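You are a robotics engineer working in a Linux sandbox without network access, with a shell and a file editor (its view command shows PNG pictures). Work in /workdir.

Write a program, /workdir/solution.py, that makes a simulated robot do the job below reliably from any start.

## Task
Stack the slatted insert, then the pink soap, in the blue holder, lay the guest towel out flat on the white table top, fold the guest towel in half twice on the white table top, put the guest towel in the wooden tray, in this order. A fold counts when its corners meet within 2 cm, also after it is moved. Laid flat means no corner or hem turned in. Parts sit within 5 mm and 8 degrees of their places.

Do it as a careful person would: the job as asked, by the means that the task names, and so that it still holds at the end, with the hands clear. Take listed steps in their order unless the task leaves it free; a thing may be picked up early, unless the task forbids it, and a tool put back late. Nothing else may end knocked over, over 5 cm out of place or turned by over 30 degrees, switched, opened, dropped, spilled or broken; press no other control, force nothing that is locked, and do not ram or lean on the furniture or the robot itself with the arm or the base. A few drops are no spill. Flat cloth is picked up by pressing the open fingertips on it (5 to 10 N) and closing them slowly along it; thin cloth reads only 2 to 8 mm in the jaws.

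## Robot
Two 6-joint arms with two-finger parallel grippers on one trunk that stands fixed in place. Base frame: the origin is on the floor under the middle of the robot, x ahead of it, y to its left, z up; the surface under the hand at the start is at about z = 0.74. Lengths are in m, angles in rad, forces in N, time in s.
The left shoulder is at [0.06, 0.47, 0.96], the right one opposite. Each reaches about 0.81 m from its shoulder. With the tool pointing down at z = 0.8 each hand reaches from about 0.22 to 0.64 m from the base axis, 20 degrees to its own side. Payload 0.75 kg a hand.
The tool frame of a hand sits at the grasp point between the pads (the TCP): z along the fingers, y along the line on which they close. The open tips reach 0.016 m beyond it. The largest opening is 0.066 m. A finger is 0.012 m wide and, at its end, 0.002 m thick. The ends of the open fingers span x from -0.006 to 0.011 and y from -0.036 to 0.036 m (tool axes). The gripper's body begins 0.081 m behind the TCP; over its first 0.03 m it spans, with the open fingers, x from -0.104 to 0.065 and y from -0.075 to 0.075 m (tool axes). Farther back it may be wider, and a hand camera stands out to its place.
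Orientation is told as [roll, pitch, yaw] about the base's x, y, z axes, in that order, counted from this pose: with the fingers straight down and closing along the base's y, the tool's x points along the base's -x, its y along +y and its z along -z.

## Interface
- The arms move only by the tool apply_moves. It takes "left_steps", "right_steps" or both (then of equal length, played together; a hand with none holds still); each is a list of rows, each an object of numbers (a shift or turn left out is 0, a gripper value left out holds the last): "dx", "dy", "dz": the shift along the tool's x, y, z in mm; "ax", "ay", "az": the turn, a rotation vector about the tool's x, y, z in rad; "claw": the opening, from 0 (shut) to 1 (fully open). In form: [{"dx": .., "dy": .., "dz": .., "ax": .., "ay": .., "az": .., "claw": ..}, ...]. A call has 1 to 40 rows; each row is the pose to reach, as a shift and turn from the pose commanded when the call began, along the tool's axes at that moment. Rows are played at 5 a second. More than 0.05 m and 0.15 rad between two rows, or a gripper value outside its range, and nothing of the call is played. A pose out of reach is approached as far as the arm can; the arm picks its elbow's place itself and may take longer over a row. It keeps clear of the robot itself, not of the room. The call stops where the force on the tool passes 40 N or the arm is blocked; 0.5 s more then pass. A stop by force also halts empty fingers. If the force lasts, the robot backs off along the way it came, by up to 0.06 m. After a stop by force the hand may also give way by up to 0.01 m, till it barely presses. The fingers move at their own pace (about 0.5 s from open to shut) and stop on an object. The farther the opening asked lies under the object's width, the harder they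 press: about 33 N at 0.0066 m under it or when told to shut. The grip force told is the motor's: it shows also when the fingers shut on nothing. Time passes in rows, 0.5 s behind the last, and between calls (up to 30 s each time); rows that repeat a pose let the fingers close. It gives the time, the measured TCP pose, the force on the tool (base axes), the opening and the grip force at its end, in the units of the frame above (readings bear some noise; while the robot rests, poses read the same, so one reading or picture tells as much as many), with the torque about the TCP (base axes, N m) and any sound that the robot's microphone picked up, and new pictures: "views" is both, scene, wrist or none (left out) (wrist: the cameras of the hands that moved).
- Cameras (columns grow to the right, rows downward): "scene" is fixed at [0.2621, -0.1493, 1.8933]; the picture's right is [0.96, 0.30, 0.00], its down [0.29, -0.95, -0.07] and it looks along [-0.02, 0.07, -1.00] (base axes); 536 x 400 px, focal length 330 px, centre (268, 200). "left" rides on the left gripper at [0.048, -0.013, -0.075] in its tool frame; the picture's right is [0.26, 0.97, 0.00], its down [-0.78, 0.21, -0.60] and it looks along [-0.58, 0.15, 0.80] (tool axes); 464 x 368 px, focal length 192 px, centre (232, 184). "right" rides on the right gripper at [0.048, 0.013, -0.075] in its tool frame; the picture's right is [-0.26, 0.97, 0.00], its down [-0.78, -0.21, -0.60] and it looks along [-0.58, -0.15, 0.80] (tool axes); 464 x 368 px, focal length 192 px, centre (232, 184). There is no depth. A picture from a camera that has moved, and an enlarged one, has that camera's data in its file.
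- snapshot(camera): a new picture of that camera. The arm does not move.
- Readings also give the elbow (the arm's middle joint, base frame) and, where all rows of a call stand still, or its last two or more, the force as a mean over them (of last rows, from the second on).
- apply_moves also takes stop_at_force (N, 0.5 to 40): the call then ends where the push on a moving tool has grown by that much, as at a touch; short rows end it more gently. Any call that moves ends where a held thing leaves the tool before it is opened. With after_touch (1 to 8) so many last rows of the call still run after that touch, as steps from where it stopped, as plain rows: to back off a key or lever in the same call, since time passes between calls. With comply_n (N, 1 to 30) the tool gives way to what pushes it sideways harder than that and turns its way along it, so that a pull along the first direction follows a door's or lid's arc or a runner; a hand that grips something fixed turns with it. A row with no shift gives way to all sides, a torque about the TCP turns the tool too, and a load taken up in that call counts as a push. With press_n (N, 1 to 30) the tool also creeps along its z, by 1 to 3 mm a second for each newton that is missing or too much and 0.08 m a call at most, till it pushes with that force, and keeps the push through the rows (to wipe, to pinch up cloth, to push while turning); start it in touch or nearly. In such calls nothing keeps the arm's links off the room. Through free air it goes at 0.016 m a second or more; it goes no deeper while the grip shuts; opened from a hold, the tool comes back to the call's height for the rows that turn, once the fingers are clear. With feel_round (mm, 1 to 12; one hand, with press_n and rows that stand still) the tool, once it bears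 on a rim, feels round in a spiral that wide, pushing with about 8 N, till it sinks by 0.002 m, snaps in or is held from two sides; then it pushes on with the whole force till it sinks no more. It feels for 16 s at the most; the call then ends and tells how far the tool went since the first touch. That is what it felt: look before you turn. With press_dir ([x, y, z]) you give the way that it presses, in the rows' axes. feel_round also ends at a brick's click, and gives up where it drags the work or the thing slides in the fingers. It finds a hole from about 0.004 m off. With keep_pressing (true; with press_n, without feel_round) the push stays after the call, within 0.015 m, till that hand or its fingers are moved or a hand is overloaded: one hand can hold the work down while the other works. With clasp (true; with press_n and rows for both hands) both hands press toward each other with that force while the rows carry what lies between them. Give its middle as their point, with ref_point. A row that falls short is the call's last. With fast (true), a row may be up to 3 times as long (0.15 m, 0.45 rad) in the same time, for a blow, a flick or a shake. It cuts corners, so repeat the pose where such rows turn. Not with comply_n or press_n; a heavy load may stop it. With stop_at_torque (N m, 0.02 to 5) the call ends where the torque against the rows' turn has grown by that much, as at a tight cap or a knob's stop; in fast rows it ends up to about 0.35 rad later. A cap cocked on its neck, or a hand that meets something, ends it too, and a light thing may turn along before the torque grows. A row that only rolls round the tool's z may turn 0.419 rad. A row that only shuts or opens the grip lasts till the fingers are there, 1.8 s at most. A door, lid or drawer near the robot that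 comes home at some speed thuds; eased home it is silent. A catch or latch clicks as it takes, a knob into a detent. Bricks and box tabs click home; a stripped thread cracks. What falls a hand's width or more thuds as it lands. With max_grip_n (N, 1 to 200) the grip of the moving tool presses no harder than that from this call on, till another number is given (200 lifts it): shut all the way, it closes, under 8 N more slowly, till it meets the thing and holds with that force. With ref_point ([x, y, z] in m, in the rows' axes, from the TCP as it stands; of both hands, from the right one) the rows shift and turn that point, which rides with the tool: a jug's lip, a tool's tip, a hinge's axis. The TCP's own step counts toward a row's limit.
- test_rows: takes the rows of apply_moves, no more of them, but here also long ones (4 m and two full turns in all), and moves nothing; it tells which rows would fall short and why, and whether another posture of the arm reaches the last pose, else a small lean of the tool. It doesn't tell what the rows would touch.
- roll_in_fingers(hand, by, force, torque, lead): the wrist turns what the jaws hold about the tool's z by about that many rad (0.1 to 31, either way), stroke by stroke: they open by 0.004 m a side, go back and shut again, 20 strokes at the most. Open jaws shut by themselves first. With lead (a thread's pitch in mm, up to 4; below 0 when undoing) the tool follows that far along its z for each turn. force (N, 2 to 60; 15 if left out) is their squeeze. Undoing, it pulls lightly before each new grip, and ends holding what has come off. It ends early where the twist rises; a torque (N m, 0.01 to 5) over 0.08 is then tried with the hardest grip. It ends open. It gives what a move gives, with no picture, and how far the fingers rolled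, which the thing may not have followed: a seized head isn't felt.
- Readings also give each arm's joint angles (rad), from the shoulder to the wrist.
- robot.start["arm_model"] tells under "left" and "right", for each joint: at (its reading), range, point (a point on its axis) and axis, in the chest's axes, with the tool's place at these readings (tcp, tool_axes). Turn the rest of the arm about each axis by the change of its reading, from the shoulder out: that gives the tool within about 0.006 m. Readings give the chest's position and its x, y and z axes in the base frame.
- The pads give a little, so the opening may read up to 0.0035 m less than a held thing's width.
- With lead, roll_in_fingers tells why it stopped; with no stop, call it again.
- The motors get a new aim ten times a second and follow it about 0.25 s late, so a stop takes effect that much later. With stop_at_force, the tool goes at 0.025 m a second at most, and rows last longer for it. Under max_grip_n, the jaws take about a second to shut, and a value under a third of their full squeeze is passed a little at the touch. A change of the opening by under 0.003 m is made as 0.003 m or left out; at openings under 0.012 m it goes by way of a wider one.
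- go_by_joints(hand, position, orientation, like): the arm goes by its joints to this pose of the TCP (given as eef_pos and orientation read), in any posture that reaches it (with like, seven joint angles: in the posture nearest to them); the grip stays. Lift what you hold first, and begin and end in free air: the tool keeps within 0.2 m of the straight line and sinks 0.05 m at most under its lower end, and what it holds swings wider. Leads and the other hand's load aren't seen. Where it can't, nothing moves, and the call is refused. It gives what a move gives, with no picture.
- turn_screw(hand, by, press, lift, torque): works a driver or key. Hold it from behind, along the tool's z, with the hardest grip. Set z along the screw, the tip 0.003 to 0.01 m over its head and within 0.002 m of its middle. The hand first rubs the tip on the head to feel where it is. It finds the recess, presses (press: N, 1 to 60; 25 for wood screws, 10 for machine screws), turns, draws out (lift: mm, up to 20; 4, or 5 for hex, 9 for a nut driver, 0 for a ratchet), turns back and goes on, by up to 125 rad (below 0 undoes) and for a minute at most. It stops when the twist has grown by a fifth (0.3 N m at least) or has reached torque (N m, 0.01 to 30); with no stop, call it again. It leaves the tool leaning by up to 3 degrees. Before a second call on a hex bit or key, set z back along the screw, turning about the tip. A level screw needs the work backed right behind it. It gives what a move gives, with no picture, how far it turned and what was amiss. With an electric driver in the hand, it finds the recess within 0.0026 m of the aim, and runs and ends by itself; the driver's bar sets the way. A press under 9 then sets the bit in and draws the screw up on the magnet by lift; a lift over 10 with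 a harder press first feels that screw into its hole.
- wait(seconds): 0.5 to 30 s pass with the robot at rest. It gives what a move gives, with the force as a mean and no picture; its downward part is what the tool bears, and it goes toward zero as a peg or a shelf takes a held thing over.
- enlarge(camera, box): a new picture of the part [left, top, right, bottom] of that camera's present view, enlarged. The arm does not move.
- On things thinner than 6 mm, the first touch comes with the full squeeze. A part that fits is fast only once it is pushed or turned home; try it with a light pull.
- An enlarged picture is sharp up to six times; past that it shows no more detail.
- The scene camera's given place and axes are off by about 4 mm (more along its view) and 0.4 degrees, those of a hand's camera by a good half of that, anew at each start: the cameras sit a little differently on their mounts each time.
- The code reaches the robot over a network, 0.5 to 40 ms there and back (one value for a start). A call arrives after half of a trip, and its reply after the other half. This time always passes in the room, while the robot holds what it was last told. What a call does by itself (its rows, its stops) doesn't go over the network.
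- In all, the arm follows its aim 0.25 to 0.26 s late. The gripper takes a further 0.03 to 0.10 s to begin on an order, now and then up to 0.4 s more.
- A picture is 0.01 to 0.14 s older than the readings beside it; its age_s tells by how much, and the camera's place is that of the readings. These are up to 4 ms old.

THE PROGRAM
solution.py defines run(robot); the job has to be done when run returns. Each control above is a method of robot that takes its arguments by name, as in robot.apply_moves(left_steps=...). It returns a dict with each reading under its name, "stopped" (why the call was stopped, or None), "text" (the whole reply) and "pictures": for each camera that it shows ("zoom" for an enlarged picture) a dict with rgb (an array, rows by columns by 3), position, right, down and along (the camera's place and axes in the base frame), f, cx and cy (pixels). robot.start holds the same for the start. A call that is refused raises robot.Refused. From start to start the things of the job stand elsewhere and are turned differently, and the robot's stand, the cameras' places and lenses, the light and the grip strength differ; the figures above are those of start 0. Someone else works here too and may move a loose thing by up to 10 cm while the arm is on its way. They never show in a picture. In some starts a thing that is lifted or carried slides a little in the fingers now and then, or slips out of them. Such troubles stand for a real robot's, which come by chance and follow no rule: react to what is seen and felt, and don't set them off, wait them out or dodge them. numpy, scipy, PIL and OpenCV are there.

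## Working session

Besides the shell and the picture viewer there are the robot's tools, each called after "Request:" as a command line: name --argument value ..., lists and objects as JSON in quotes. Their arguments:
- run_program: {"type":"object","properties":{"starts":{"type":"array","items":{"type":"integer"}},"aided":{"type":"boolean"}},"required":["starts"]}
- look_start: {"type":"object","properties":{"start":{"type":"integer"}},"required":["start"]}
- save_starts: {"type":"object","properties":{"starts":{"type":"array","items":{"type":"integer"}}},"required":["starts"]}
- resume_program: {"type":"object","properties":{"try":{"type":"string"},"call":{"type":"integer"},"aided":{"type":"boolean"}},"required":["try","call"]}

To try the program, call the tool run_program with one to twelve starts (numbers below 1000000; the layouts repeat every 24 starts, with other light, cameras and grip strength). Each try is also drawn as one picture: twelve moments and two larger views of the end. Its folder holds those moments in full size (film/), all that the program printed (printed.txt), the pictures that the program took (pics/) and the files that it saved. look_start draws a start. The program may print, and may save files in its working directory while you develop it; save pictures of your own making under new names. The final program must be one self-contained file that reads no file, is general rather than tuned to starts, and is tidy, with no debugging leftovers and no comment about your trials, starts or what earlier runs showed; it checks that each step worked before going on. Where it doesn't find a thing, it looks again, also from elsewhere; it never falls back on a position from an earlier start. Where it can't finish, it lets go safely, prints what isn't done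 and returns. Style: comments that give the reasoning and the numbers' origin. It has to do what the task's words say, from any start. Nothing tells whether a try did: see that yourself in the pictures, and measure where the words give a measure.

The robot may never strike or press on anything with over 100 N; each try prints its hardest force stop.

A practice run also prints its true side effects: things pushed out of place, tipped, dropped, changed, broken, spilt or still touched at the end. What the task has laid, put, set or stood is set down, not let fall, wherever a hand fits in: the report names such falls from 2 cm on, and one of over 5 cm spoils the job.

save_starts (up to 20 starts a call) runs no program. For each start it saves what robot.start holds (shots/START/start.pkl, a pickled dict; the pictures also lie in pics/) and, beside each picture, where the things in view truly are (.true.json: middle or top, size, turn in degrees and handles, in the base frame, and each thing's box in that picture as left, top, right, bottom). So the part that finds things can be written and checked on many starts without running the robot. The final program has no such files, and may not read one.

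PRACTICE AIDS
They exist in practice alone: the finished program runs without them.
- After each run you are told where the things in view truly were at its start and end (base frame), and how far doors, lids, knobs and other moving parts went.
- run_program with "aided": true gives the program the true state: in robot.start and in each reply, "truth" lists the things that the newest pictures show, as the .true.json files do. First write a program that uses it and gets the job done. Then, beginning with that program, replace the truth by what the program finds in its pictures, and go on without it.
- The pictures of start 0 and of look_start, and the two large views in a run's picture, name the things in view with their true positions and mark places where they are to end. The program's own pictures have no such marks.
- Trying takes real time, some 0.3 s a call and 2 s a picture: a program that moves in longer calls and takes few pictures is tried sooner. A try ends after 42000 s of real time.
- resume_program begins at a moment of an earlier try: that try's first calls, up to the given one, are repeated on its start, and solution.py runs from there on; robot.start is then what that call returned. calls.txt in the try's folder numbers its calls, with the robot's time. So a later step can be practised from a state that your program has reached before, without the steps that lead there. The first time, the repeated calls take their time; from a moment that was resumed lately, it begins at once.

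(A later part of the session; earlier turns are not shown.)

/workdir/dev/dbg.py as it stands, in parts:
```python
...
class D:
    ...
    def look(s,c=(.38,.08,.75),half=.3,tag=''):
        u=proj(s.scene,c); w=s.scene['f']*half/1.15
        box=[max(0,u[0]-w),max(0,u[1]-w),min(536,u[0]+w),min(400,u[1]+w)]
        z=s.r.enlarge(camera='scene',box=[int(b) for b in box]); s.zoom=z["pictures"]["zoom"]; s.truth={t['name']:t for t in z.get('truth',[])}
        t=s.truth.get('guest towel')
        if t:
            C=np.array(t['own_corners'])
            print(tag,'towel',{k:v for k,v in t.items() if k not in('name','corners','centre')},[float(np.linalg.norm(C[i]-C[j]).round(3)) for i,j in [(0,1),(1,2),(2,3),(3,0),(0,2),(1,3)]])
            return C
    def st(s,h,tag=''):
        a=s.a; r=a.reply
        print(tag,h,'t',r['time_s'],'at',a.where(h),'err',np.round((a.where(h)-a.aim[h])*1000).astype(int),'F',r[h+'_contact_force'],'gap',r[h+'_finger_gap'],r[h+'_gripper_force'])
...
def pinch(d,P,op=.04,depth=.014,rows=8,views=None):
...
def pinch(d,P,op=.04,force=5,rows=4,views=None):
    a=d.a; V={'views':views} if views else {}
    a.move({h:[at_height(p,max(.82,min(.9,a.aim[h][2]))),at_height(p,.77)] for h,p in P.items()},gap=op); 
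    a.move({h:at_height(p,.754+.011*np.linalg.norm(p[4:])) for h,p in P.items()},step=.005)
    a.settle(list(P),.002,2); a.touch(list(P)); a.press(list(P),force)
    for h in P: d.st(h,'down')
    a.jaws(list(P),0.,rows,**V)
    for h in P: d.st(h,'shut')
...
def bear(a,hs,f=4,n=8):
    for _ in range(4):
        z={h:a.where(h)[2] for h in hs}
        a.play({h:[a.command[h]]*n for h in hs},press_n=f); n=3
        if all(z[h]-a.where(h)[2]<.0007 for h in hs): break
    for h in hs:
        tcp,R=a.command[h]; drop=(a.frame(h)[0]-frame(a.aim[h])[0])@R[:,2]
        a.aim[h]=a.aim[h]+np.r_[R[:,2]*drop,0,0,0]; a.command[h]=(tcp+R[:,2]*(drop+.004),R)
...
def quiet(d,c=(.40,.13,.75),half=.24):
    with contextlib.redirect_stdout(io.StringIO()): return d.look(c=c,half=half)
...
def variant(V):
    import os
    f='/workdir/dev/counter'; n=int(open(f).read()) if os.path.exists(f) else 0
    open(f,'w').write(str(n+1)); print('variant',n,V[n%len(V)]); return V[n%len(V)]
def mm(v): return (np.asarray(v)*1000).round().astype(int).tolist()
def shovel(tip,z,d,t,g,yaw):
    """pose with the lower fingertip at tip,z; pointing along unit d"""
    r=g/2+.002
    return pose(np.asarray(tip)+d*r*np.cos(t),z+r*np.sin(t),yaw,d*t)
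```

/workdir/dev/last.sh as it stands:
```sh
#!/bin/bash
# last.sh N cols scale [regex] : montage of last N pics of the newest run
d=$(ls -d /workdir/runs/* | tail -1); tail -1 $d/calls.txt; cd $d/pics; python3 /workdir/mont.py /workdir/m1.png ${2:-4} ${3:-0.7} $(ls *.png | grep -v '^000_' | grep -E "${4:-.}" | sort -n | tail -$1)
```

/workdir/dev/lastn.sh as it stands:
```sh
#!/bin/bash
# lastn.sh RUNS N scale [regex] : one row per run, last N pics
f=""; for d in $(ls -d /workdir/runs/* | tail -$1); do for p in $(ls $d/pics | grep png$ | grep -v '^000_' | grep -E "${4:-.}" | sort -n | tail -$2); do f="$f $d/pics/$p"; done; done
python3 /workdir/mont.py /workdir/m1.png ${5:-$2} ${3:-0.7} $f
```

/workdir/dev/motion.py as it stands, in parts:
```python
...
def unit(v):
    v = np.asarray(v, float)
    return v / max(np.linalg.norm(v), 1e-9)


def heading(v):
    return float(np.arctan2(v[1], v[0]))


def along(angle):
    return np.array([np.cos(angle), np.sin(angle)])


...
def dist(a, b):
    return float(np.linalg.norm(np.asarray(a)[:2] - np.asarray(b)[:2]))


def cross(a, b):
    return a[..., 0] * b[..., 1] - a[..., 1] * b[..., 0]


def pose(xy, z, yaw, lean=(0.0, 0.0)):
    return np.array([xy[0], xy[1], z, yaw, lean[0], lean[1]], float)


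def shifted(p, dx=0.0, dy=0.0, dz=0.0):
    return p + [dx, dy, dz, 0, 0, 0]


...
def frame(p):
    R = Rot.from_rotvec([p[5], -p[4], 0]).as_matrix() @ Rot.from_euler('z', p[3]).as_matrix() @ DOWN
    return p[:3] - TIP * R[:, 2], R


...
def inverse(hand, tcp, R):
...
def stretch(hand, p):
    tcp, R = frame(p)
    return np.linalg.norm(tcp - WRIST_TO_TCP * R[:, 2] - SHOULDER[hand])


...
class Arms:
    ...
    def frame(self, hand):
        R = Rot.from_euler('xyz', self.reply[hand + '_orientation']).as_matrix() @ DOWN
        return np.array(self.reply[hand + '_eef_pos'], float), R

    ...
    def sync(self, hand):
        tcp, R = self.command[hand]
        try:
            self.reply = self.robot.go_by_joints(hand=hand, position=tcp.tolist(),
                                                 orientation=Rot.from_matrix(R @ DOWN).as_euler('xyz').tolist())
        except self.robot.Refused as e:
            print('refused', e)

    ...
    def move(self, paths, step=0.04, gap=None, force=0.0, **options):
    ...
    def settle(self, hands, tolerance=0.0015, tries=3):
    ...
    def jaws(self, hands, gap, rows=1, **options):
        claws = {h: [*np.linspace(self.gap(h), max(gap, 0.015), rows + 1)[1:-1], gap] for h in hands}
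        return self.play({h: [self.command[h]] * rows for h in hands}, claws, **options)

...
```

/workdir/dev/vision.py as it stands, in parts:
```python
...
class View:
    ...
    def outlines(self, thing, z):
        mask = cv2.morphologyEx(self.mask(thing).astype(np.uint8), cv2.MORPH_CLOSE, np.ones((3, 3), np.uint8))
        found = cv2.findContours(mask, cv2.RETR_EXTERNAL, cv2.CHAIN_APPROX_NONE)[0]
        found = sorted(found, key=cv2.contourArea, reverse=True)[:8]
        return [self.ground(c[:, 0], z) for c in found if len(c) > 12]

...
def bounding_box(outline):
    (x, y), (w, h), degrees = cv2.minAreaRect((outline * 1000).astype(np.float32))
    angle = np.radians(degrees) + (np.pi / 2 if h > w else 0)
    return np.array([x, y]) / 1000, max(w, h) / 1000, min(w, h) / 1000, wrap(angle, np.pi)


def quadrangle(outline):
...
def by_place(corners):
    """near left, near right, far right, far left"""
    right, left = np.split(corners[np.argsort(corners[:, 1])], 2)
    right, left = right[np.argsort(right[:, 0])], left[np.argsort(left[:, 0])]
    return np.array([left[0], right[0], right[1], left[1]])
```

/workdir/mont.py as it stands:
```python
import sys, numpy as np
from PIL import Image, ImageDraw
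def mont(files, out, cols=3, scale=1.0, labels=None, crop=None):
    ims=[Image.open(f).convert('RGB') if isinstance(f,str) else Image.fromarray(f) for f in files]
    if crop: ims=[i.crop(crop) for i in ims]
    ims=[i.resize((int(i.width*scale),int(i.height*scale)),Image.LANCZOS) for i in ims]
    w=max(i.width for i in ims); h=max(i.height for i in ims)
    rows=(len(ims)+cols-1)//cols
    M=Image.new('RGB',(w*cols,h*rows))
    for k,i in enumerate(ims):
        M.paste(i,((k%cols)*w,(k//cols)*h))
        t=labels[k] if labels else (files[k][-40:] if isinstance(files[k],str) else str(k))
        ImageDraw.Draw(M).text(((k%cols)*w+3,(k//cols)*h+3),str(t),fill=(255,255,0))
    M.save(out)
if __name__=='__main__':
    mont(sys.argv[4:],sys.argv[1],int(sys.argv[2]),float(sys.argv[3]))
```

```bash
cd /workdir && python3 -c "
import pickle
s=pickle.load(open('shots/3/start.pkl','rb'))
m=s['arm_model']['left']
print({k:(v if k not in ('joints',) else [(j.get('name'),j['range']) for j in v]) for k,v in m.items()})
"
cat > solution.py <<'E'
import sys; sys.path.insert(0,'/workdir/dev')
from dbg import *
def run(robot):
    a=Arms(robot); d=D(a); L,R='left','right'
    for h in HANDS: a.sync(h)
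    op,dep,tilt,zr,short=variant([(.058,.012,.8,.80,.035),(.058,.012,.6,.79,.035)])
    def rep(t):
        C=quiet(d,c=(.4,.2,.75))
        if t: print(t,mm(C-C[1]),mm(C[1]),a.gap(L),d.truth['guest towel']['top_z'])
        return C
    rep('start'); Q=by_place(quadrangle(View(d.zoom).outlines('towel',.747)[0]))
    e1,e0=(Q[1]+Q[2])/2,(Q[0]+Q[3])/2; u=unit(e1-e0); n=np.array([-u[1],u[0]]); Ln=dist(e0,e1); yaw=heading(u)
    at=lambda s,z,t,k=0:pose(e0+u*s+n*(.006+k),z,yaw,u*t)
    pinch(d,{L:at(dep,.746,.8)},op=op,f=7,grip=15)
    a.move({L:[at(-.03,.78,.7),at(-.14,.86,.5)]})
    C=rep('dragged'); low=C[np.argsort(C[:,2])[:2],:2].mean(0); s1=(low-e0)@u; k=(low-Q[2])@n; print('s1',s1,k)
    a.move({L:[at(s1-.30,.88,.3,k),at(s1-.20,.89,-.2,k),at(s1-.12,.86,-tilt*.8,k),at(s1-short,zr,-tilt,k)]},views='wrist')
    d.st(L); print(a.reply['left_joint angles'])
    rep('held')
    a.jaws([L],.066,1,views='wrist'); a.move({L:at(s1+.0,zr+.05,-tilt*.7,k)},step=.01); 
    a.move({L:[at(s1-.05,.95,0),pose([.2,.47],1.05,0)]})
    rep('end')
E
rm -f dev/counter
```

```text
{'at': [0.48276, -0.21921, 0.0, 1.82492, -0.00017, 1.55561, 0.48119], 'range': [[-3.05433, 3.05433], [-1.81514, 1.22173], [0.0, 0.0], [0.03491, 3.10669], [-3.05433, 3.05433], [-1.8326, 2.19911], [-3.05433, 3.05433]], 'point': [[0.06, 0.47, -0.048], [0.06, 0.47, 0.0], [0.06, 0.47, 0.0], [0.0537, 0.4733, 0.3058], [0.2307, 0.3805, 0.2988], [0.3192, 0.3341, 0.2953], [0.3174, 0.3351, 0.1906]], 'axis': [[0.0, 0.0, -1.0], [0.4643, 0.8857, 0.0], [0.0, 0.0, 0.0], [0.4643, 0.8857, 0.0], [-0.8852, 0.464, 0.0348], [0.4643, 0.8857, 0.0002], [0.0173, -0.0093, 0.9998]], 'slides': [False, False, False, False, False, False, False], 'tcp': [0.3158, 0.336, 0.0956], 'tool_axes': [[-0.9999, 0.0008, 0.0166], [0.001, 1.0, 0.0093], [-0.0166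, 0.0093, -0.9998]]}
```

Request:
resume_program --try "035_start3" --call 132 --aided true

```text
start 3: the program ran to its end; ended at 246 s after 19 calls; force stops 0; side effects: none; picture: runs/068_start3/film.png
truly, at the start (base frame, m): soap holder middle [0.629, 0.221, 0.748], turned -28.0 degrees; slatted insert middle [0.513, 0.506, 0.748], turned 166.0 degrees; guest soap middle [0.664, 0.379, 0.753], turned 119.0 degrees; guest towel middle [0.306, 0.349, 0.761], its own corners [[0.305, 0.44, 0.743], [0.262, 0.318, 0.743], [0.317, 0.212, 0.743], [0.381, 0.451, 0.743]], 28% lying open; white table top top [0.57, 0.03, 0.74], turned -90.0 degrees; towel tray top [0.564, -0.248, 0.746], turned -107.0 degrees; wooden tray middle [0.564, -0.248, 0.751], turned -107.0 degrees
truly, at the end (base frame, m): soap holder middle [0.629, 0.221, 0.748], turned -28.0 degrees; slatted insert middle [0.513, 0.506, 0.748], turned 166.0 degrees; guest soap middle [0.664, 0.379, 0.753], turned 119.0 degrees; guest towel middle [0.404, 0.219, 0.753], its own corners [[0.478, 0.129, 0.765], [0.465, 0.129, 0.743], [0.467, 0.133, 0.748], [0.476, 0.118, 0.75]], 27% lying open; white table top top [0.57, 0.03, 0.74], turned -90.0 degrees; towel tray top [0.564, -0.248, 0.746], turned -107.0 degrees; wooden tray middle [0.564, -0.248, 0.751], turned -107.0 degrees
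variant 0 (0.058, 0.012, 0.8, 0.8, 0.035)
start [[-1, 397, -1], [0, 0, 0], [-3, 5, 5], [3, 392, 7]] [467, -65, 744] 0.0403 0.76
pinch left e[2 1] z14.2 F10 gap13.7 13N
dragged [[-51, 371, 61], [0, 0, 0], [-2, 5, 6], [-44, 365, 69]] [465, 129, 743] 0.0104 0.869
s1 0.19720388707109648 -0.004505803166449841
 left t 238.2 at [ 0.403  0.165  0.801 -1.58   0.002  0.791] err [ 0 -2  1 -7  0 -9] F [-3.7, 5.4, 2.5] gap 0.0104 13.3
[0.929, 1.058, 0.0, 0.862, -0.463, 1.869, -0.639]
held [[-25, 89, 77], [0, 0, 0], [-2, 5, 6], [-16, 76, 72]] [465, 128, 743] 0.0104 0.828
end [[13, 0, 22], [0, 0, 0], [2, 4, 5], [11, -11, 7]] [465, 129, 743] 0.0655 0.776
```

Request:
resume_program --try "035_start3" --call 132 --aided true

```text
start 3: the program ran to its end; ended at 245 s after 19 calls; force stops 0; side effects: none; picture: runs/069_start3/film.png
truly, at the start (base frame, m): soap holder middle [0.629, 0.221, 0.748], turned -28.0 degrees; slatted insert middle [0.513, 0.506, 0.748], turned 166.0 degrees; guest soap middle [0.664, 0.379, 0.753], turned 119.0 degrees; guest towel middle [0.306, 0.349, 0.761], its own corners [[0.305, 0.44, 0.743], [0.262, 0.318, 0.743], [0.317, 0.212, 0.743], [0.381, 0.451, 0.743]], 28% lying open; white table top top [0.57, 0.03, 0.74], turned -90.0 degrees; towel tray top [0.564, -0.248, 0.746], turned -107.0 degrees; wooden tray middle [0.564, -0.248, 0.751], turned -107.0 degrees
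truly, at the end (base frame, m): soap holder middle [0.629, 0.221, 0.748], turned -28.0 degrees; slatted insert middle [0.513, 0.506, 0.748], turned 166.0 degrees; guest soap middle [0.664, 0.379, 0.753], turned 119.0 degrees; guest towel middle [0.404, 0.221, 0.753], its own corners [[0.476, 0.133, 0.765], [0.466, 0.13, 0.743], [0.47, 0.135, 0.748], [0.473, 0.12, 0.75]], 26% lying open; white table top top [0.57, 0.03, 0.74], turned -90.0 degrees; towel tray top [0.564, -0.248, 0.746], turned -107.0 degrees; wooden tray middle [0.564, -0.248, 0.751], turned -107.0 degrees
variant 1 (0.058, 0.012, 0.6, 0.79, 0.035)
start [[-1, 397, -1], [0, 0, 0], [-3, 5, 5], [3, 392, 7]] [467, -65, 744] 0.0403 0.76
pinch left e[2 1] z14.1 F10 gap14.4 11N
dragged [[-55, 366, 61], [0, 0, 0], [-3, 5, 6], [-48, 356, 66]] [467, 132, 743] 0.0104 0.871
s1 0.1941998362217264 -0.003013932362928673
 left t 237.2 at [ 0.405  0.17   0.791 -1.574  0.002  0.595] err [ 0  1  1  0  0 -5] F [-3.1, 4.0, 2.2] gap 0.0104 13.3
[0.885, 0.904, 0.0, 1.112, -0.365, 1.606, -0.613]
held [[-23, 94, 54], [0, 0, 0], [-1, 5, 6], [-14, 78, 52]] [466, 130, 743] 0.0104 0.808
end [[10, 3, 22], [0, 0, 0], [4, 5, 5], [7, -10, 7]] [466, 130, 743] 0.0655 0.776
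```

```bash
cd /workdir && dev/lastn.sh 2 5 0.6
```

```text
(no output)
```

View /workdir/m1.png

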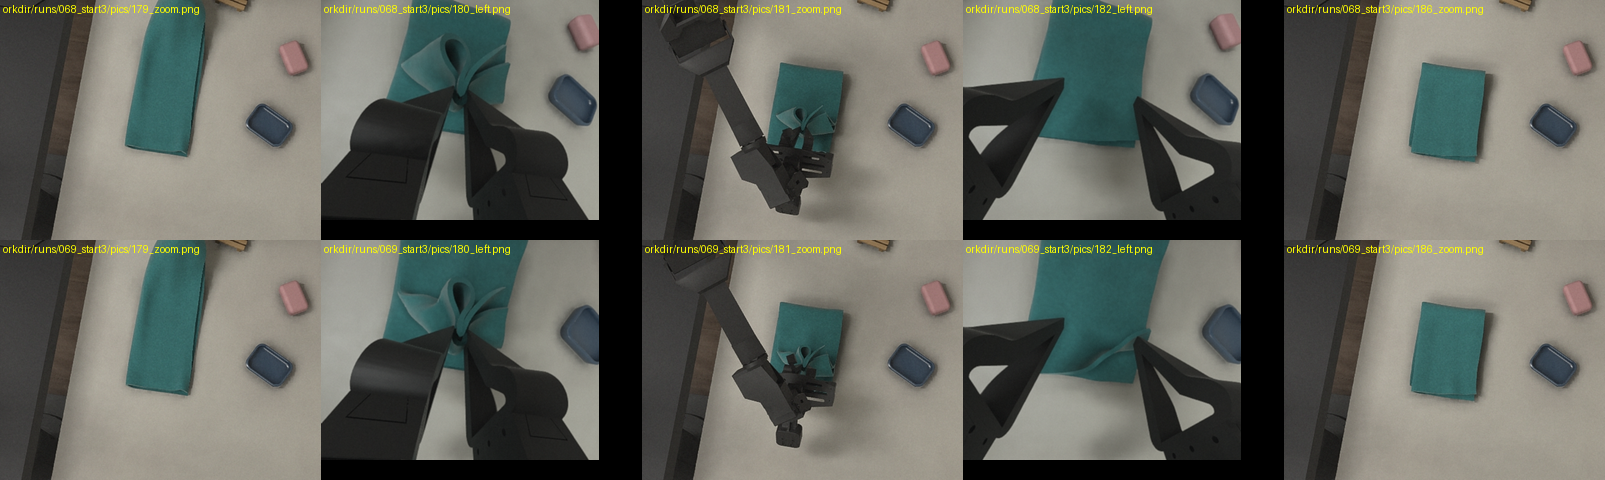

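```bash
cd /workdir && cp solution.py dev/exp069.py
tail -1 runs/069_start3/calls.txt
cat > solution.py <<'E'
import sys; sys.path.insert(0,'/workdir/dev')
from dbg import *
def run(robot):
    a=Arms(robot); d=D(a); L,R='left','right'
    for h in HANDS: a.sync(h)
    def rep(t):
        C=quiet(d,c=(.4,.12,.75))
        if t: print(t,mm(C-C[1]),mm(C[1]),d.truth['guest towel']['top_z'])
        b=bounding_box(View(d.zoom).outlines('towel',.755)[0]); print(mm(b[0]),mm(b[1:3]),round(b[3],2)); return b
    c,_,_,ang=rep('start')
    y0=-2.3
    a.move({L:[pose(c,.86,y0),pose(c,.785,y0)]},gap=.066); a.move({L:pose(c,.768,y0)},step=.005); a.bear([L],3); d.st(L)
    z=a.aim[L][2]
    a.move({L:pose([.40,.14],z,y0+3.0)},step=.008,force=3,views='wrist'); d.st(L)
    a.move({L:[shifted(a.aim[L],dz=.05),pose([.2,.47],1.05,0)]})
    rep('end')
E
```

```text
151 244.8 s enlarge
```

Request:
resume_program --try "069_start3" --call 151 --aided true

```text
start 3: the program ran to its end; ended at 269 s after 17 calls; force stops 0; side effects: none; picture: runs/070_start3/film.png
truly, at the start (base frame, m): soap holder middle [0.629, 0.221, 0.748], turned -28.0 degrees; slatted insert middle [0.513, 0.506, 0.748], turned 166.0 degrees; guest soap middle [0.664, 0.379, 0.753], turned 119.0 degrees; guest towel middle [0.306, 0.349, 0.761], its own corners [[0.305, 0.44, 0.743], [0.262, 0.318, 0.743], [0.317, 0.212, 0.743], [0.381, 0.451, 0.743]], 28% lying open; white table top top [0.57, 0.03, 0.74], turned -90.0 degrees; towel tray top [0.564, -0.248, 0.746], turned -107.0 degrees; wooden tray middle [0.564, -0.248, 0.751], turned -107.0 degrees
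truly, at the end (base frame, m): soap holder middle [0.629, 0.221, 0.748], turned -28.0 degrees; slatted insert middle [0.513, 0.506, 0.748], turned 166.0 degrees; guest soap middle [0.664, 0.379, 0.753], turned 119.0 degrees; guest towel middle [0.401, 0.145, 0.753], its own corners [[0.346, 0.243, 0.766], [0.361, 0.247, 0.743], [0.355, 0.242, 0.748], [0.356, 0.258, 0.75]], 27% lying open; white table top top [0.57, 0.03, 0.74], turned -90.0 degrees; towel tray top [0.564, -0.248, 0.746], turned -107.0 degrees; wooden tray middle [0.564, -0.248, 0.751], turned -107.0 degrees
start [[10, 3, 22], [0, 0, 0], [4, 5, 5], [7, -10, 7]] [466, 130, 743] 0.776
[403, 220] [202, 143] -1.55
 left t 258.6 at [ 0.401  0.221  0.754 -2.307  0.001  0.002] err [-2  1  1 -7  1  2] F [-2.1, 1.3, 5.3] gap 0.0655 0.1
 left t 264.9 at [ 0.403  0.14   0.755  0.7   -0.     0.004] err [3 0 2 0 0 4] F [-1.6, 3.2, 7.0] gap 0.0655 0.0
end [[-15, -4, 23], [0, 0, 0], [-6, -5, 5], [-5, 11, 7]] [361, 247, 743] 0.773
[405, 147] [198, 146] 1.41
```

```bash
cd /workdir && dev/last.sh 3 3 0.7
```

```text
168 269.0 s enlarge
```

View /workdir/m1.png

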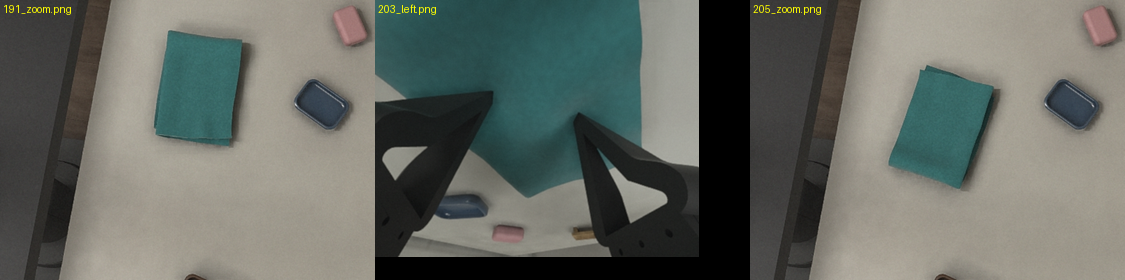

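```bash
cd /workdir
cat > solution.py <<'E'
import sys; sys.path.insert(0,'/workdir/dev')
from dbg import *
def run(robot):
    a=Arms(robot); d=D(a); L,R='left','right'
    for h in HANDS: a.sync(h)
    t,ins=variant([(.95,.006),(.65,.0)])
    def rep(t,c=(.45,-.05,.75)):
        C=quiet(d,c=c,half=.3)
        if t: print(t,mm(C-C[1]),mm(C[1]),d.truth['guest towel']['top_z'],a.gap(R))
        return bounding_box(View(d.zoom).outlines('towel',.755)[0])
    c,ln,_,ang=rep('start'); u=along(ang); u*=np.sign(u[1]); ap=c-u*ln/2; yaw=heading(u)-np.pi/2
    S=lambda s,z:shovel(ap+u*s,z,u,t,.066,yaw)
    a.move({R:[S(-.02,.84),S(-.02,.76)]},gap=.066); a.move({R:S(-.02,.746)},step=.005); a.settle([R])
    a.move({R:S(ins,.746)},step=.006,views='wrist'); d.st(R)
    a.jaws([R],0.,1,max_grip_n=15,views='wrist'); rep('shut')
    p=a.aim[R]; T=np.array([.564,-.248]); v=along(np.radians(-17)); y2=heading(v)-np.pi/2
    a.move({R:[pose(p[:2]+u*.02,.83,yaw,u*t*.6),pose(p[:2]+u*.07,.92,yaw,u*.2),pose(p[:2]+u*.05,.98,yaw),pose([.45,-.1],.98,(yaw+y2)/2)]},views='wrist'); rep('hang')
    a.move({R:[pose(T+v*.13,.98,y2),pose(T+v*.13,.945,y2),pose(T+v*.06,.91,y2,v*.2)]},step=.02); rep('touch')
    a.move({R:[pose(T-v*.02,.86,y2,v*.5),pose(T-v*.075,.80,y2,v*t),pose(T-v*.085,.775,y2,v*t)]},step=.015); rep('laid')
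    a.jaws([R],.05,1); a.move({R:[pose(T-v*.11,.785,y2,v*t),pose(T-v*.13,.88,y2,v*.3),pose([.3,-.5],1,0)]},step=.015); rep('end')
E
rm -f dev/counter
```

```text
(no output)
```

Request:
resume_program --try "070_start3" --call 168 --aided true

```text
start 3: the program ran to its end; ended at 297 s after 20 calls; force stops 0; side effects: none; picture: runs/071_start3/film.png
truly, at the start (base frame, m): soap holder middle [0.629, 0.221, 0.748], turned -28.0 degrees; slatted insert middle [0.513, 0.506, 0.748], turned 166.0 degrees; guest soap middle [0.664, 0.379, 0.753], turned 119.0 degrees; guest towel middle [0.306, 0.349, 0.761], its own corners [[0.305, 0.44, 0.743], [0.262, 0.318, 0.743], [0.317, 0.212, 0.743], [0.381, 0.451, 0.743]], 28% lying open; white table top top [0.57, 0.03, 0.74], turned -90.0 degrees; towel tray top [0.564, -0.248, 0.746], turned -107.0 degrees; wooden tray middle [0.564, -0.248, 0.751], turned -107.0 degrees
truly, at the end (base frame, m): soap holder middle [0.629, 0.221, 0.748], turned -28.0 degrees; slatted insert middle [0.513, 0.506, 0.748], turned 166.0 degrees; guest soap middle [0.664, 0.379, 0.753], turned 119.0 degrees; guest towel middle [0.587, -0.262, 0.76], its own corners [[0.697, -0.218, 0.768], [0.682, -0.228, 0.749], [0.701, -0.234, 0.749], [0.703, -0.235, 0.755]], 26% lying open; white table top top [0.57, 0.03, 0.74], turned -90.0 degrees; towel tray top [0.564, -0.248, 0.746], turned -107.0 degrees; wooden tray middle [0.564, -0.248, 0.751], turned -107.0 degrees
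variant 0 (0.95, 0.006)
start [[-15, -4, 23], [0, 0, 0], [-6, -5, 5], [-5, 11, 7]] [361, 247, 743] 0.773 0.0403
 right t 279.5 at [ 0.392  0.076  0.774 -0.181  0.168  0.931] err [  1   0   0 -10   6  -5] F [-2.4, -4.8, 1.8] gap 0.0659 0.0
shut [[-15, -4, 23], [0, 0, 0], [-6, -5, 5], [-6, 11, 7]] [361, 247, 743] 0.789 0.0104
hang [[22, 44, 20], [0, 0, 0], [-2, 6, -4], [17, 24, -1]] [407, -80, 779] 0.99 0.0063
touch [[17, 13, 18], [0, 0, 0], [20, -2, 0], [24, -5, 5]] [694, -228, 749] 0.913 0.0056
   !! None ['row 9 (row 9: joint 6 at its end (1 is at the shoulder); short by 0.007 m and 0.035 rad)']
laid [[17, 11, 20], [0, 0, 0], [20, -5, 0], [22, -7, 5]] [682, -228, 749] 0.846 0.0052
   !! None ['row 1 (row 1: joint 6 at its end (1 is at the shoulder); short by 0.019 m and 0.052 rad)']
end [[15, 10, 19], [0, 0, 0], [19, -6, 0], [21, -7, 6]] [682, -228, 749] 0.781 0.05
```

Request:
resume_program --try "070_start3" --call 168 --aided true

```text
start 3: the program ran to its end; ended at 297 s after 20 calls; force stops 0; side effects: none; picture: runs/072_start3/film.png
truly, at the start (base frame, m): soap holder middle [0.629, 0.221, 0.748], turned -28.0 degrees; slatted insert middle [0.513, 0.506, 0.748], turned 166.0 degrees; guest soap middle [0.664, 0.379, 0.753], turned 119.0 degrees; guest towel middle [0.306, 0.349, 0.761], its own corners [[0.305, 0.44, 0.743], [0.262, 0.318, 0.743], [0.317, 0.212, 0.743], [0.381, 0.451, 0.743]], 28% lying open; white table top top [0.57, 0.03, 0.74], turned -90.0 degrees; towel tray top [0.564, -0.248, 0.746], turned -107.0 degrees; wooden tray middle [0.564, -0.248, 0.751], turned -107.0 degrees
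truly, at the end (base frame, m): soap holder middle [0.629, 0.221, 0.748], turned -28.0 degrees; slatted insert middle [0.513, 0.506, 0.748], turned 166.0 degrees; guest soap middle [0.664, 0.379, 0.753], turned 119.0 degrees; guest towel middle [0.573, -0.256, 0.759], its own corners [[0.666, -0.189, 0.757], [0.665, -0.215, 0.749], [0.685, -0.225, 0.749], [0.693, -0.23, 0.754]], 29% lying open; white table top top [0.57, 0.03, 0.74], turned -90.0 degrees; towel tray top [0.564, -0.248, 0.746], turned -107.0 degrees; wooden tray middle [0.564, -0.248, 0.751], turned -107.0 degrees
variant 1 (0.65, 0.0)
start [[-15, -4, 23], [0, 0, 0], [-6, -5, 5], [-5, 11, 7]] [361, 247, 743] 0.773 0.0403
 right t 279.2 at [ 0.391  0.077  0.767 -0.174  0.109  0.639] err [-1 -1  0 -3 -1 -2] F [-3.1, -5.2, 1.7] gap 0.0659 0.0
shut [[-15, -4, 23], [0, 0, 0], [-6, -5, 5], [-5, 11, 7]] [361, 247, 743] 0.787 0.0096
hang [[23, 43, 37], [0, 0, 0], [4, 4, -3], [22, 11, -1]] [424, -64, 781] 0.995 0.0081
touch [[-4, 26, 10], [0, 0, 0], [22, -4, 0], [35, -7, 1]] [668, -217, 749] 0.921 0.0074
   !! None ['row 11 (row 11: joint 6 at its end (1 is at the shoulder); short by 0.015 m and 0.017 rad)']
laid [[3, 26, 9], [0, 0, 0], [20, -10, 0], [29, -16, 4]] [665, -215, 749] 0.838 0.007
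   !! None ['row 1 (row 1: joint 6 at its end (1 is at the shoulder); short by 0.017 m and 0.017 rad)']
end [[1, 26, 8], [0, 0, 0], [20, -10, 0], [28, -15, 5]] [665, -215, 749] 0.783 0.0496
```

```bash
cd /workdir && dev/lastn.sh 2 8 0.65 . 4
```

```text
(no output)
```

View /workdir/m1.png

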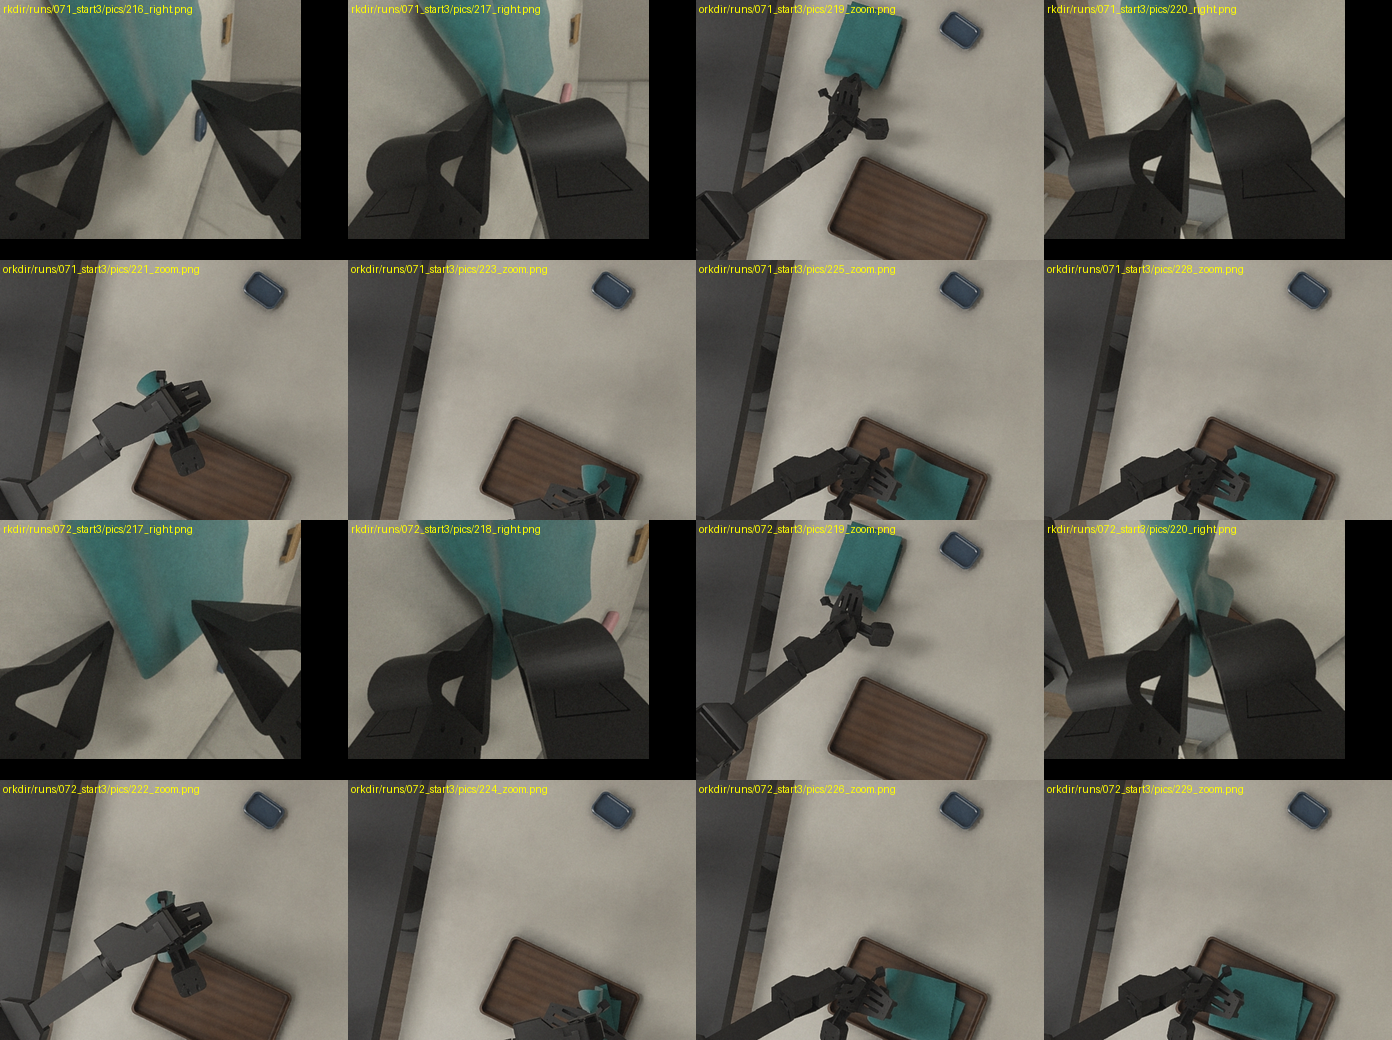

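```bash
cd /workdir
cat > solution.py <<'E'
import sys; sys.path.insert(0,'/workdir/dev')
from dbg import *
def run(robot):
    a=Arms(robot); d=D(a); L,R='left','right'
    for h in HANDS: a.sync(h)
    t,ins,mode=variant([(1.0,.012,'F'),(1.0,.012,'H')])
    def rep(t,c=(.48,-.1,.75)):
        C=quiet(d,c=c,half=.3)
        if t: print(t,mm((C-C[1])[[0,3,2]]),mm(C[1]),a.gap(R))
        return bounding_box(View(d.zoom).outlines('towel',.755)[0])
    c,ln,_,ang=rep('',(.4,.1,.75)); u=along(ang); u*=np.sign(u[1]); ap=c-u*ln/2; yaw=heading(u)+np.pi/2
    S=lambda s,z:shovel(ap+u*s,z,u,t,.066,yaw)
    a.move({R:[S(-.02,.84),S(-.02,.76)]},gap=.066); a.move({R:S(-.02,.745)},step=.005); a.settle([R])
    a.move({R:S(ins,.745)},step=.006)
    a.jaws([R],0.,1,max_grip_n=15); print(a.gap(R))
    p=a.aim[R]; T=np.array([.564,-.248]); v=along(np.radians(-17)); hv=heading(v); hu=heading(u)
    P=lambda xy,z,h:pose(xy,z,h+np.pi/2,along(h)*t)
    if mode=='F':
        a.move({R:[P(p[:2]+u*.01,.83,hu),P(p[:2]+u*.05,.90,hu),P(p[:2]+u*.03,.96,hu)]}); a.move({R:P(T+v*.09,.96,hv)},views='wrist'); rep('hang')
        a.move({R:[P(T+v*.09,.925,hv),P(T+v*.02,.895,hv)]},step=.02); rep('touch')
    else:
        a.move({R:[P(p[:2],.83,hu),P(p[:2],.88,hu),P([.52,-.15],.88,hu)]},step=.02); rep('rim')
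        a.move({R:[P(T+v*.06-u*.09,.88,hu-.3)]},step=.02,views='wrist');  a.move({R:P(T-v*.03,.87,hv)},step=.01); rep('swung')
    a.move({R:[P(T-v*.05,.85,hv),P(T-v*.095,.80,hv),P(T-v*.105,.785,hv)]},step=.015); rep('laid')
    a.jaws([R],.05,1); a.move({R:[P(T-v*.125,.79,hv),P(T-v*.15,.88,hv),pose([.3,-.5],1,0)]},step=.015); rep('end')
E
rm -f dev/counter
```

```text
(no output)
```

Request:
resume_program --try "070_start3" --call 168 --aided true

```text
start 3: the program ran to its end; ended at 303 s after 18 calls; force stops 0; side effects: none; picture: runs/073_start3/film.png
truly, at the start (base frame, m): soap holder middle [0.629, 0.221, 0.748], turned -28.0 degrees; slatted insert middle [0.513, 0.506, 0.748], turned 166.0 degrees; guest soap middle [0.664, 0.379, 0.753], turned 119.0 degrees; guest towel middle [0.306, 0.349, 0.761], its own corners [[0.305, 0.44, 0.743], [0.262, 0.318, 0.743], [0.317, 0.212, 0.743], [0.381, 0.451, 0.743]], 28% lying open; white table top top [0.57, 0.03, 0.74], turned -90.0 degrees; towel tray top [0.564, -0.248, 0.746], turned -107.0 degrees; wooden tray middle [0.564, -0.248, 0.751], turned -107.0 degrees
truly, at the end (base frame, m): soap holder middle [0.629, 0.221, 0.748], turned -28.0 degrees; slatted insert middle [0.513, 0.506, 0.748], turned 166.0 degrees; guest soap middle [0.664, 0.379, 0.753], turned 119.0 degrees; guest towel middle [0.401, 0.145, 0.753], its own corners [[0.346, 0.243, 0.766], [0.361, 0.247, 0.743], [0.355, 0.242, 0.748], [0.356, 0.258, 0.75]], 27% lying open; white table top top [0.57, 0.03, 0.74], turned -90.0 degrees; towel tray top [0.564, -0.248, 0.746], turned -107.0 degrees; wooden tray middle [0.564, -0.248, 0.751], turned -107.0 degrees
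variant 0 (1.0, 0.012, 'F')
   !! None ['row 34 (row 34: joint 6 at its end (1 is at the shoulder); short by 0.004 m and 0.035 rad)']
   !! None ['row 2 (row 2: joint 6 at its end (1 is at the shoulder); short by 0.005 m and 0.017 rad)']
   !! None ['row 2 (row 2: joint 6 at its end (1 is at the shoulder); short by 0.007 m and 0.017 rad)']
0.0
   !! None ['row 1 (row 1: joint 6 at its end (1 is at the shoulder); short by 0.017 m and 0.035 rad)']
hang [[-15, -4, 23], [-5, 11, 7], [-6, -5, 5]] [361, 247, 743] 0.0
touch [[-15, -4, 23], [-5, 11, 7], [-6, -5, 5]] [361, 247, 743] 0.0
laid [[-15, -4, 23], [-5, 11, 7], [-6, -5, 5]] [361, 247, 743] 0.0
end [[-15, -4, 23], [-5, 11, 7], [-6, -5, 5]] [361, 247, 743] 0.05
```

Request:
resume_program --try "070_start3" --call 168 --aided true

```text
start 3: the program ran to its end; ended at 302 s after 18 calls; force stops 0; side effects: none; picture: runs/074_start3/film.png
truly, at the start (base frame, m): soap holder middle [0.629, 0.221, 0.748], turned -28.0 degrees; slatted insert middle [0.513, 0.506, 0.748], turned 166.0 degrees; guest soap middle [0.664, 0.379, 0.753], turned 119.0 degrees; guest towel middle [0.306, 0.349, 0.761], its own corners [[0.305, 0.44, 0.743], [0.262, 0.318, 0.743], [0.317, 0.212, 0.743], [0.381, 0.451, 0.743]], 28% lying open; white table top top [0.57, 0.03, 0.74], turned -90.0 degrees; towel tray top [0.564, -0.248, 0.746], turned -107.0 degrees; wooden tray middle [0.564, -0.248, 0.751], turned -107.0 degrees
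truly, at the end (base frame, m): soap holder middle [0.629, 0.221, 0.748], turned -28.0 degrees; slatted insert middle [0.513, 0.506, 0.748], turned 166.0 degrees; guest soap middle [0.664, 0.379, 0.753], turned 119.0 degrees; guest towel middle [0.401, 0.145, 0.753], its own corners [[0.346, 0.243, 0.766], [0.361, 0.247, 0.743], [0.355, 0.242, 0.748], [0.356, 0.258, 0.75]], 27% lying open; white table top top [0.57, 0.03, 0.74], turned -90.0 degrees; towel tray top [0.564, -0.248, 0.746], turned -107.0 degrees
variant 1 (1.0, 0.012, 'H')
   !! None ['row 34 (row 34: joint 6 at its end (1 is at the shoulder); short by 0.004 m and 0.035 rad)']
   !! None ['row 2 (row 2: joint 6 at its end (1 is at the shoulder); short by 0.005 m and 0.017 rad)']
   !! None ['row 2 (row 2: joint 6 at its end (1 is at the shoulder); short by 0.007 m and 0.017 rad)']
0.0
   !! None ['row 1 (row 1: joint 6 at its end (1 is at the shoulder); short by 0.018 m and 0.035 rad)']
rim [[-15, -4, 23], [-5, 11, 7], [-6, -5, 5]] [361, 247, 743] 0.0
   !! None ['row 1 (row 1: joint 6 at its end (1 is at the shoulder); short by 0.012 m and 0.017 rad)']
swung [[-15, -4, 23], [-5, 11, 7], [-6, -5, 5]] [361, 247, 743] 0.0
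laid [[-15, -4, 23], [-5, 11, 7], [-6, -5, 5]] [361, 247, 743] 0.0
end [[-15, -4, 23], [-5, 11, 7], [-6, -5, 5]] [361, 247, 743] 0.05
```

```bash
cd /workdir && dev/lastn.sh 2 5 0.65
```

```text
(no output)
```

View /workdir/m1.png

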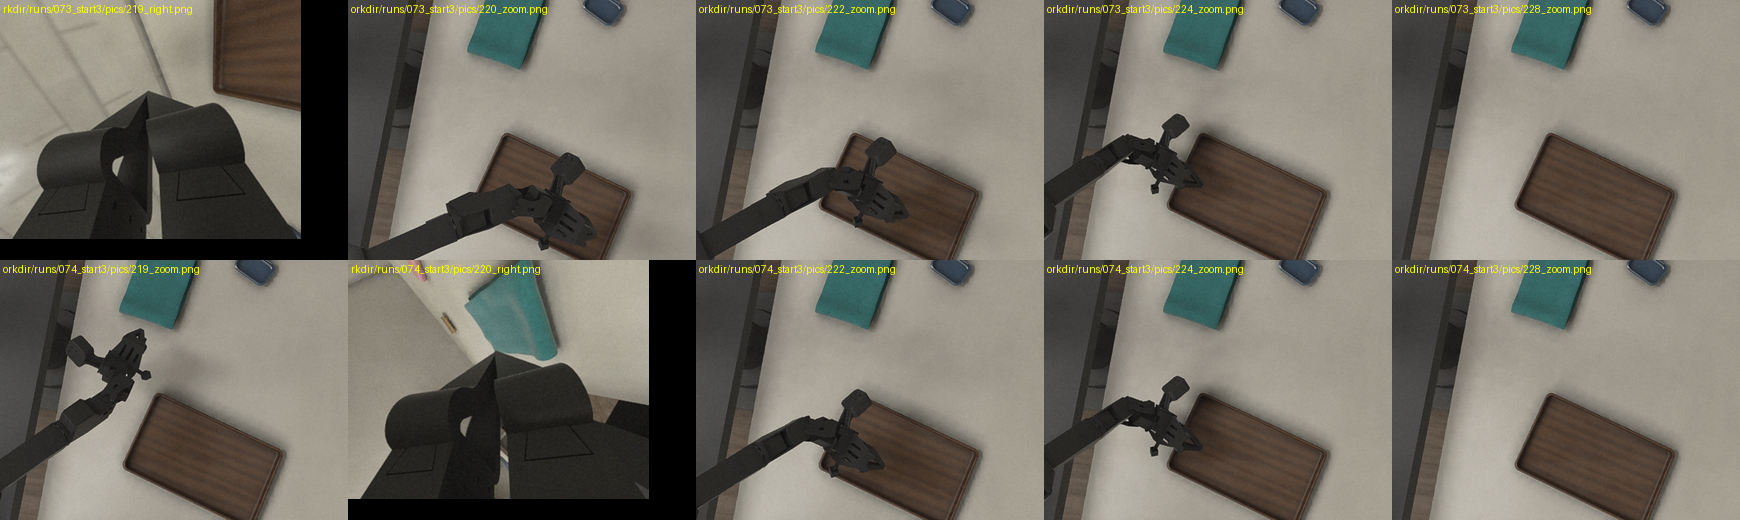

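```bash
cd /workdir
cat > solution.py <<'E'
import sys; sys.path.insert(0,'/workdir/dev')
from dbg import *
def run(robot):
    a=Arms(robot); d=D(a); L,R='left','right'
    for h in HANDS: a.sync(h)
    def rep(t):
        C=quiet(d,c=(.4,.12,.75))
        if t: print(t,mm(C-C[1]),mm(C[1]),d.truth['guest towel']['top_z'])
        b=bounding_box(View(d.zoom).outlines('towel',.755)[0]); print(mm(b[0]),mm(b[1:3]),round(b[3],2)); return b
    c,_,_,ang=rep('')
    y0=-1.9
    a.move({L:[pose(c,.86,y0),pose(c,.785,y0)]},gap=.066); a.move({L:pose(c,.768,y0)},step=.005); a.bear([L],3)
    z=a.aim[L][2]
    a.move({L:pose([.47,.10],z,y0+2.15)},step=.008,force=3)
    a.move({L:[shifted(a.aim[L],dz=.05),pose([.2,.47],1.05,0)]})
    rep('end')
E
cd dev && python3 -c "
from dbg import *
T=np.array([.564,-.248]); hv=np.radians(-17); v=along(hv); hu=.6; u=along(hu); t=1.0; p=np.array([.47,.1])-u*.07
P=lambda xy,z,h:pose(xy,z,h+np.pi/2,along(h)*t)
for q in [P(p,.775,hu),P(p+u*.05,.9,hu),P(p+u*.03,.96,hu),P(T+v*.09,.96,hv),P(T+v*.02,.895,hv),P(T-v*.105,.785,hv),P([.52,-.15],.88,1.4)]: print(inverse('right',*frame(q)),stretch('right',q).round(3))
"
```

```text
[ 1.129  0.865  1.518 -1.922  0.469  0.695] 0.478
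[ 1.08   0.733  1.272 -1.147  0.441 -0.189] 0.52
[ 1.099  0.59   1.319 -0.989  0.503 -0.357] 0.513
[ 0.538  0.542  1.403 -1.127  0.762 -0.043] 0.499
[ 0.656  0.519  1.692 -1.367  0.776  0.368] 0.444
[ 0.926  0.66   1.952 -1.539  0.913  0.927] 0.387
[0.318 0.577 1.648 1.322 0.874 2.725] 0.453
```

Request:
resume_program --try "069_start3" --call 151 --aided true

```text
start 3: the program ran to its end; ended at 266 s after 15 calls; force stops 0; side effects: none; picture: runs/075_start3/film.png
truly, at the start (base frame, m): soap holder middle [0.629, 0.221, 0.748], turned -28.0 degrees; slatted insert middle [0.513, 0.506, 0.748], turned 166.0 degrees; guest soap middle [0.664, 0.379, 0.753], turned 119.0 degrees; guest towel middle [0.306, 0.349, 0.761], its own corners [[0.305, 0.44, 0.743], [0.262, 0.318, 0.743], [0.317, 0.212, 0.743], [0.381, 0.451, 0.743]], 28% lying open; white table top top [0.57, 0.03, 0.74], turned -90.0 degrees; towel tray top [0.564, -0.248, 0.746], turned -107.0 degrees; wooden tray middle [0.564, -0.248, 0.751], turned -107.0 degrees
truly, at the end (base frame, m): soap holder middle [0.629, 0.221, 0.748], turned -28.0 degrees; slatted insert middle [0.513, 0.506, 0.748], turned 166.0 degrees; guest soap middle [0.664, 0.379, 0.753], turned 119.0 degrees; guest towel middle [0.473, 0.105, 0.753], its own corners [[0.508, 0.213, 0.766], [0.518, 0.205, 0.743], [0.511, 0.206, 0.748], [0.523, 0.217, 0.75]], 27% lying open; white table top top [0.57, 0.03, 0.74], turned -90.0 degrees; towel tray top [0.564, -0.248, 0.746], turned -107.0 degrees; wooden tray middle [0.564, -0.248, 0.751], turned -107.0 degrees
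[403, 220] [201, 143] -1.56
end [[-10, 8, 23], [0, 0, 0], [-7, 1, 5], [5, 12, 7]] [518, 205, 743] 0.774
[477, 107] [198, 147] 0.59
```

```bash
cd /workdir && cat > solution.py <<'E'
import sys; sys.path.insert(0,'/workdir/dev')
from dbg import *
def run(robot):
    a=Arms(robot); d=D(a); L,R='left','right'
    for h in HANDS: a.sync(h)
    t,ins,z1,z2=variant([(1.0,.012,.925,.895),(1.0,.02,.93,.86)])
    def rep(t,w,c=(.48,-.1,.75)):
        C=quiet(d,c=c,half=.3); E=(C-C[1])[[0,3,2]]
        print(t,mm(np.c_[E[:,:2]@w,cross(w,E[:,:2]),E[:,2]]),mm(C[1]),a.gap(R))
        return bounding_box(View(d.zoom).outlines('towel',.755)[0])
    c,ln,_,ang=rep('',along(.59),(.4,.1,.75)); u=along(ang); u*=np.sign(u[1]); ap=c-u*ln/2; yaw=heading(u)+np.pi/2
    S=lambda s,z:shovel(ap+u*s,z,u,t,.066,yaw)
    a.move({R:[pose(ap-u*.02,.9,yaw,u*.4),S(-.02,.84),S(-.02,.76)]},gap=.066); a.move({R:S(-.02,.745)},step=.005); a.settle([R])
    a.move({R:S(ins,.745)},step=.006)
    a.jaws([R],0.,1,max_grip_n=15); print(a.gap(R))
    p=a.aim[R]; T=np.array([.564,-.248]); v=along(np.radians(-17)); hv=heading(v); hu=heading(u)
    P=lambda xy,z,h:pose(xy,z,h+np.pi/2,along(h)*t)
    a.move({R:[P(p[:2]+u*.01,.83,hu),P(p[:2]+u*.05,.90,hu),P(p[:2]+u*.03,.96,hu)]}); a.move({R:P(T+v*.09,.96,hv)},views='wrist'); rep('hang',v)
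    a.move({R:[P(T+v*.09,z1,hv),P(T+v*.02,z2,hv)]},step=.02,views='wrist'); rep('touch',v)
    a.move({R:[P(T-v*.05,z2-.045,hv),P(T-v*.095,.80,hv),P(T-v*.105,.785,hv)]},step=.015); rep('laid',v)
    a.jaws([R],.05,1); a.move({R:[P(T-v*.125,.79,hv),P(T-v*.15,.88,hv),pose([.3,-.5],1,0)]},step=.015); rep('end',v)
E
rm -f dev/counter; tail -1 runs/075*/calls.txt
```

```text
166 265.6 s enlarge
```

Request:
resume_program --try "075_start3" --call 166 --aided true

```text
start 3: the program ran to its end; ended at 302 s after 21 calls; force stops 0; side effects: none; picture: runs/076_start3/film.png
truly, at the start (base frame, m): soap holder middle [0.629, 0.221, 0.748], turned -28.0 degrees; slatted insert middle [0.513, 0.506, 0.748], turned 166.0 degrees; guest soap middle [0.664, 0.379, 0.753], turned 119.0 degrees; guest towel middle [0.306, 0.349, 0.761], its own corners [[0.305, 0.44, 0.743], [0.262, 0.318, 0.743], [0.317, 0.212, 0.743], [0.381, 0.451, 0.743]], 28% lying open; white table top top [0.57, 0.03, 0.74], turned -90.0 degrees; towel tray top [0.564, -0.248, 0.746], turned -107.0 degrees; wooden tray middle [0.564, -0.248, 0.751], turned -107.0 degrees
truly, at the end (base frame, m): soap holder middle [0.629, 0.221, 0.748], turned -28.0 degrees; slatted insert middle [0.513, 0.506, 0.748], turned 166.0 degrees; guest soap middle [0.664, 0.379, 0.753], turned 119.0 degrees; guest towel middle [0.531, -0.248, 0.758], its own corners [[0.638, -0.204, 0.769], [0.622, -0.218, 0.749], [0.646, -0.223, 0.749], [0.65, -0.224, 0.754]], 28% lying open; white table top top [0.57, 0.03, 0.74], turned -90.0 degrees; towel tray top [0.564, -0.248, 0.746], turned -107.0 degrees
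variant 0 (1.0, 0.012, 0.925, 0.895)
 [[-4, 12, 23], [11, 7, 7], [-5, 5, 5]] [518, 205, 743] 0.0403
0.0104
hang [[31, 26, 37], [24, 10, 11], [2, 6, 7]] [669, -248, 759] 0.0104
touch [[12, 22, 17], [30, 7, 4], [25, 7, 0]] [652, -230, 749] 0.0104
laid [[11, 18, 20], [29, 1, 5], [24, 2, 0]] [622, -218, 749] 0.0104
end [[11, 18, 20], [29, 2, 5], [24, 2, 0]] [622, -218, 749] 0.0503
```

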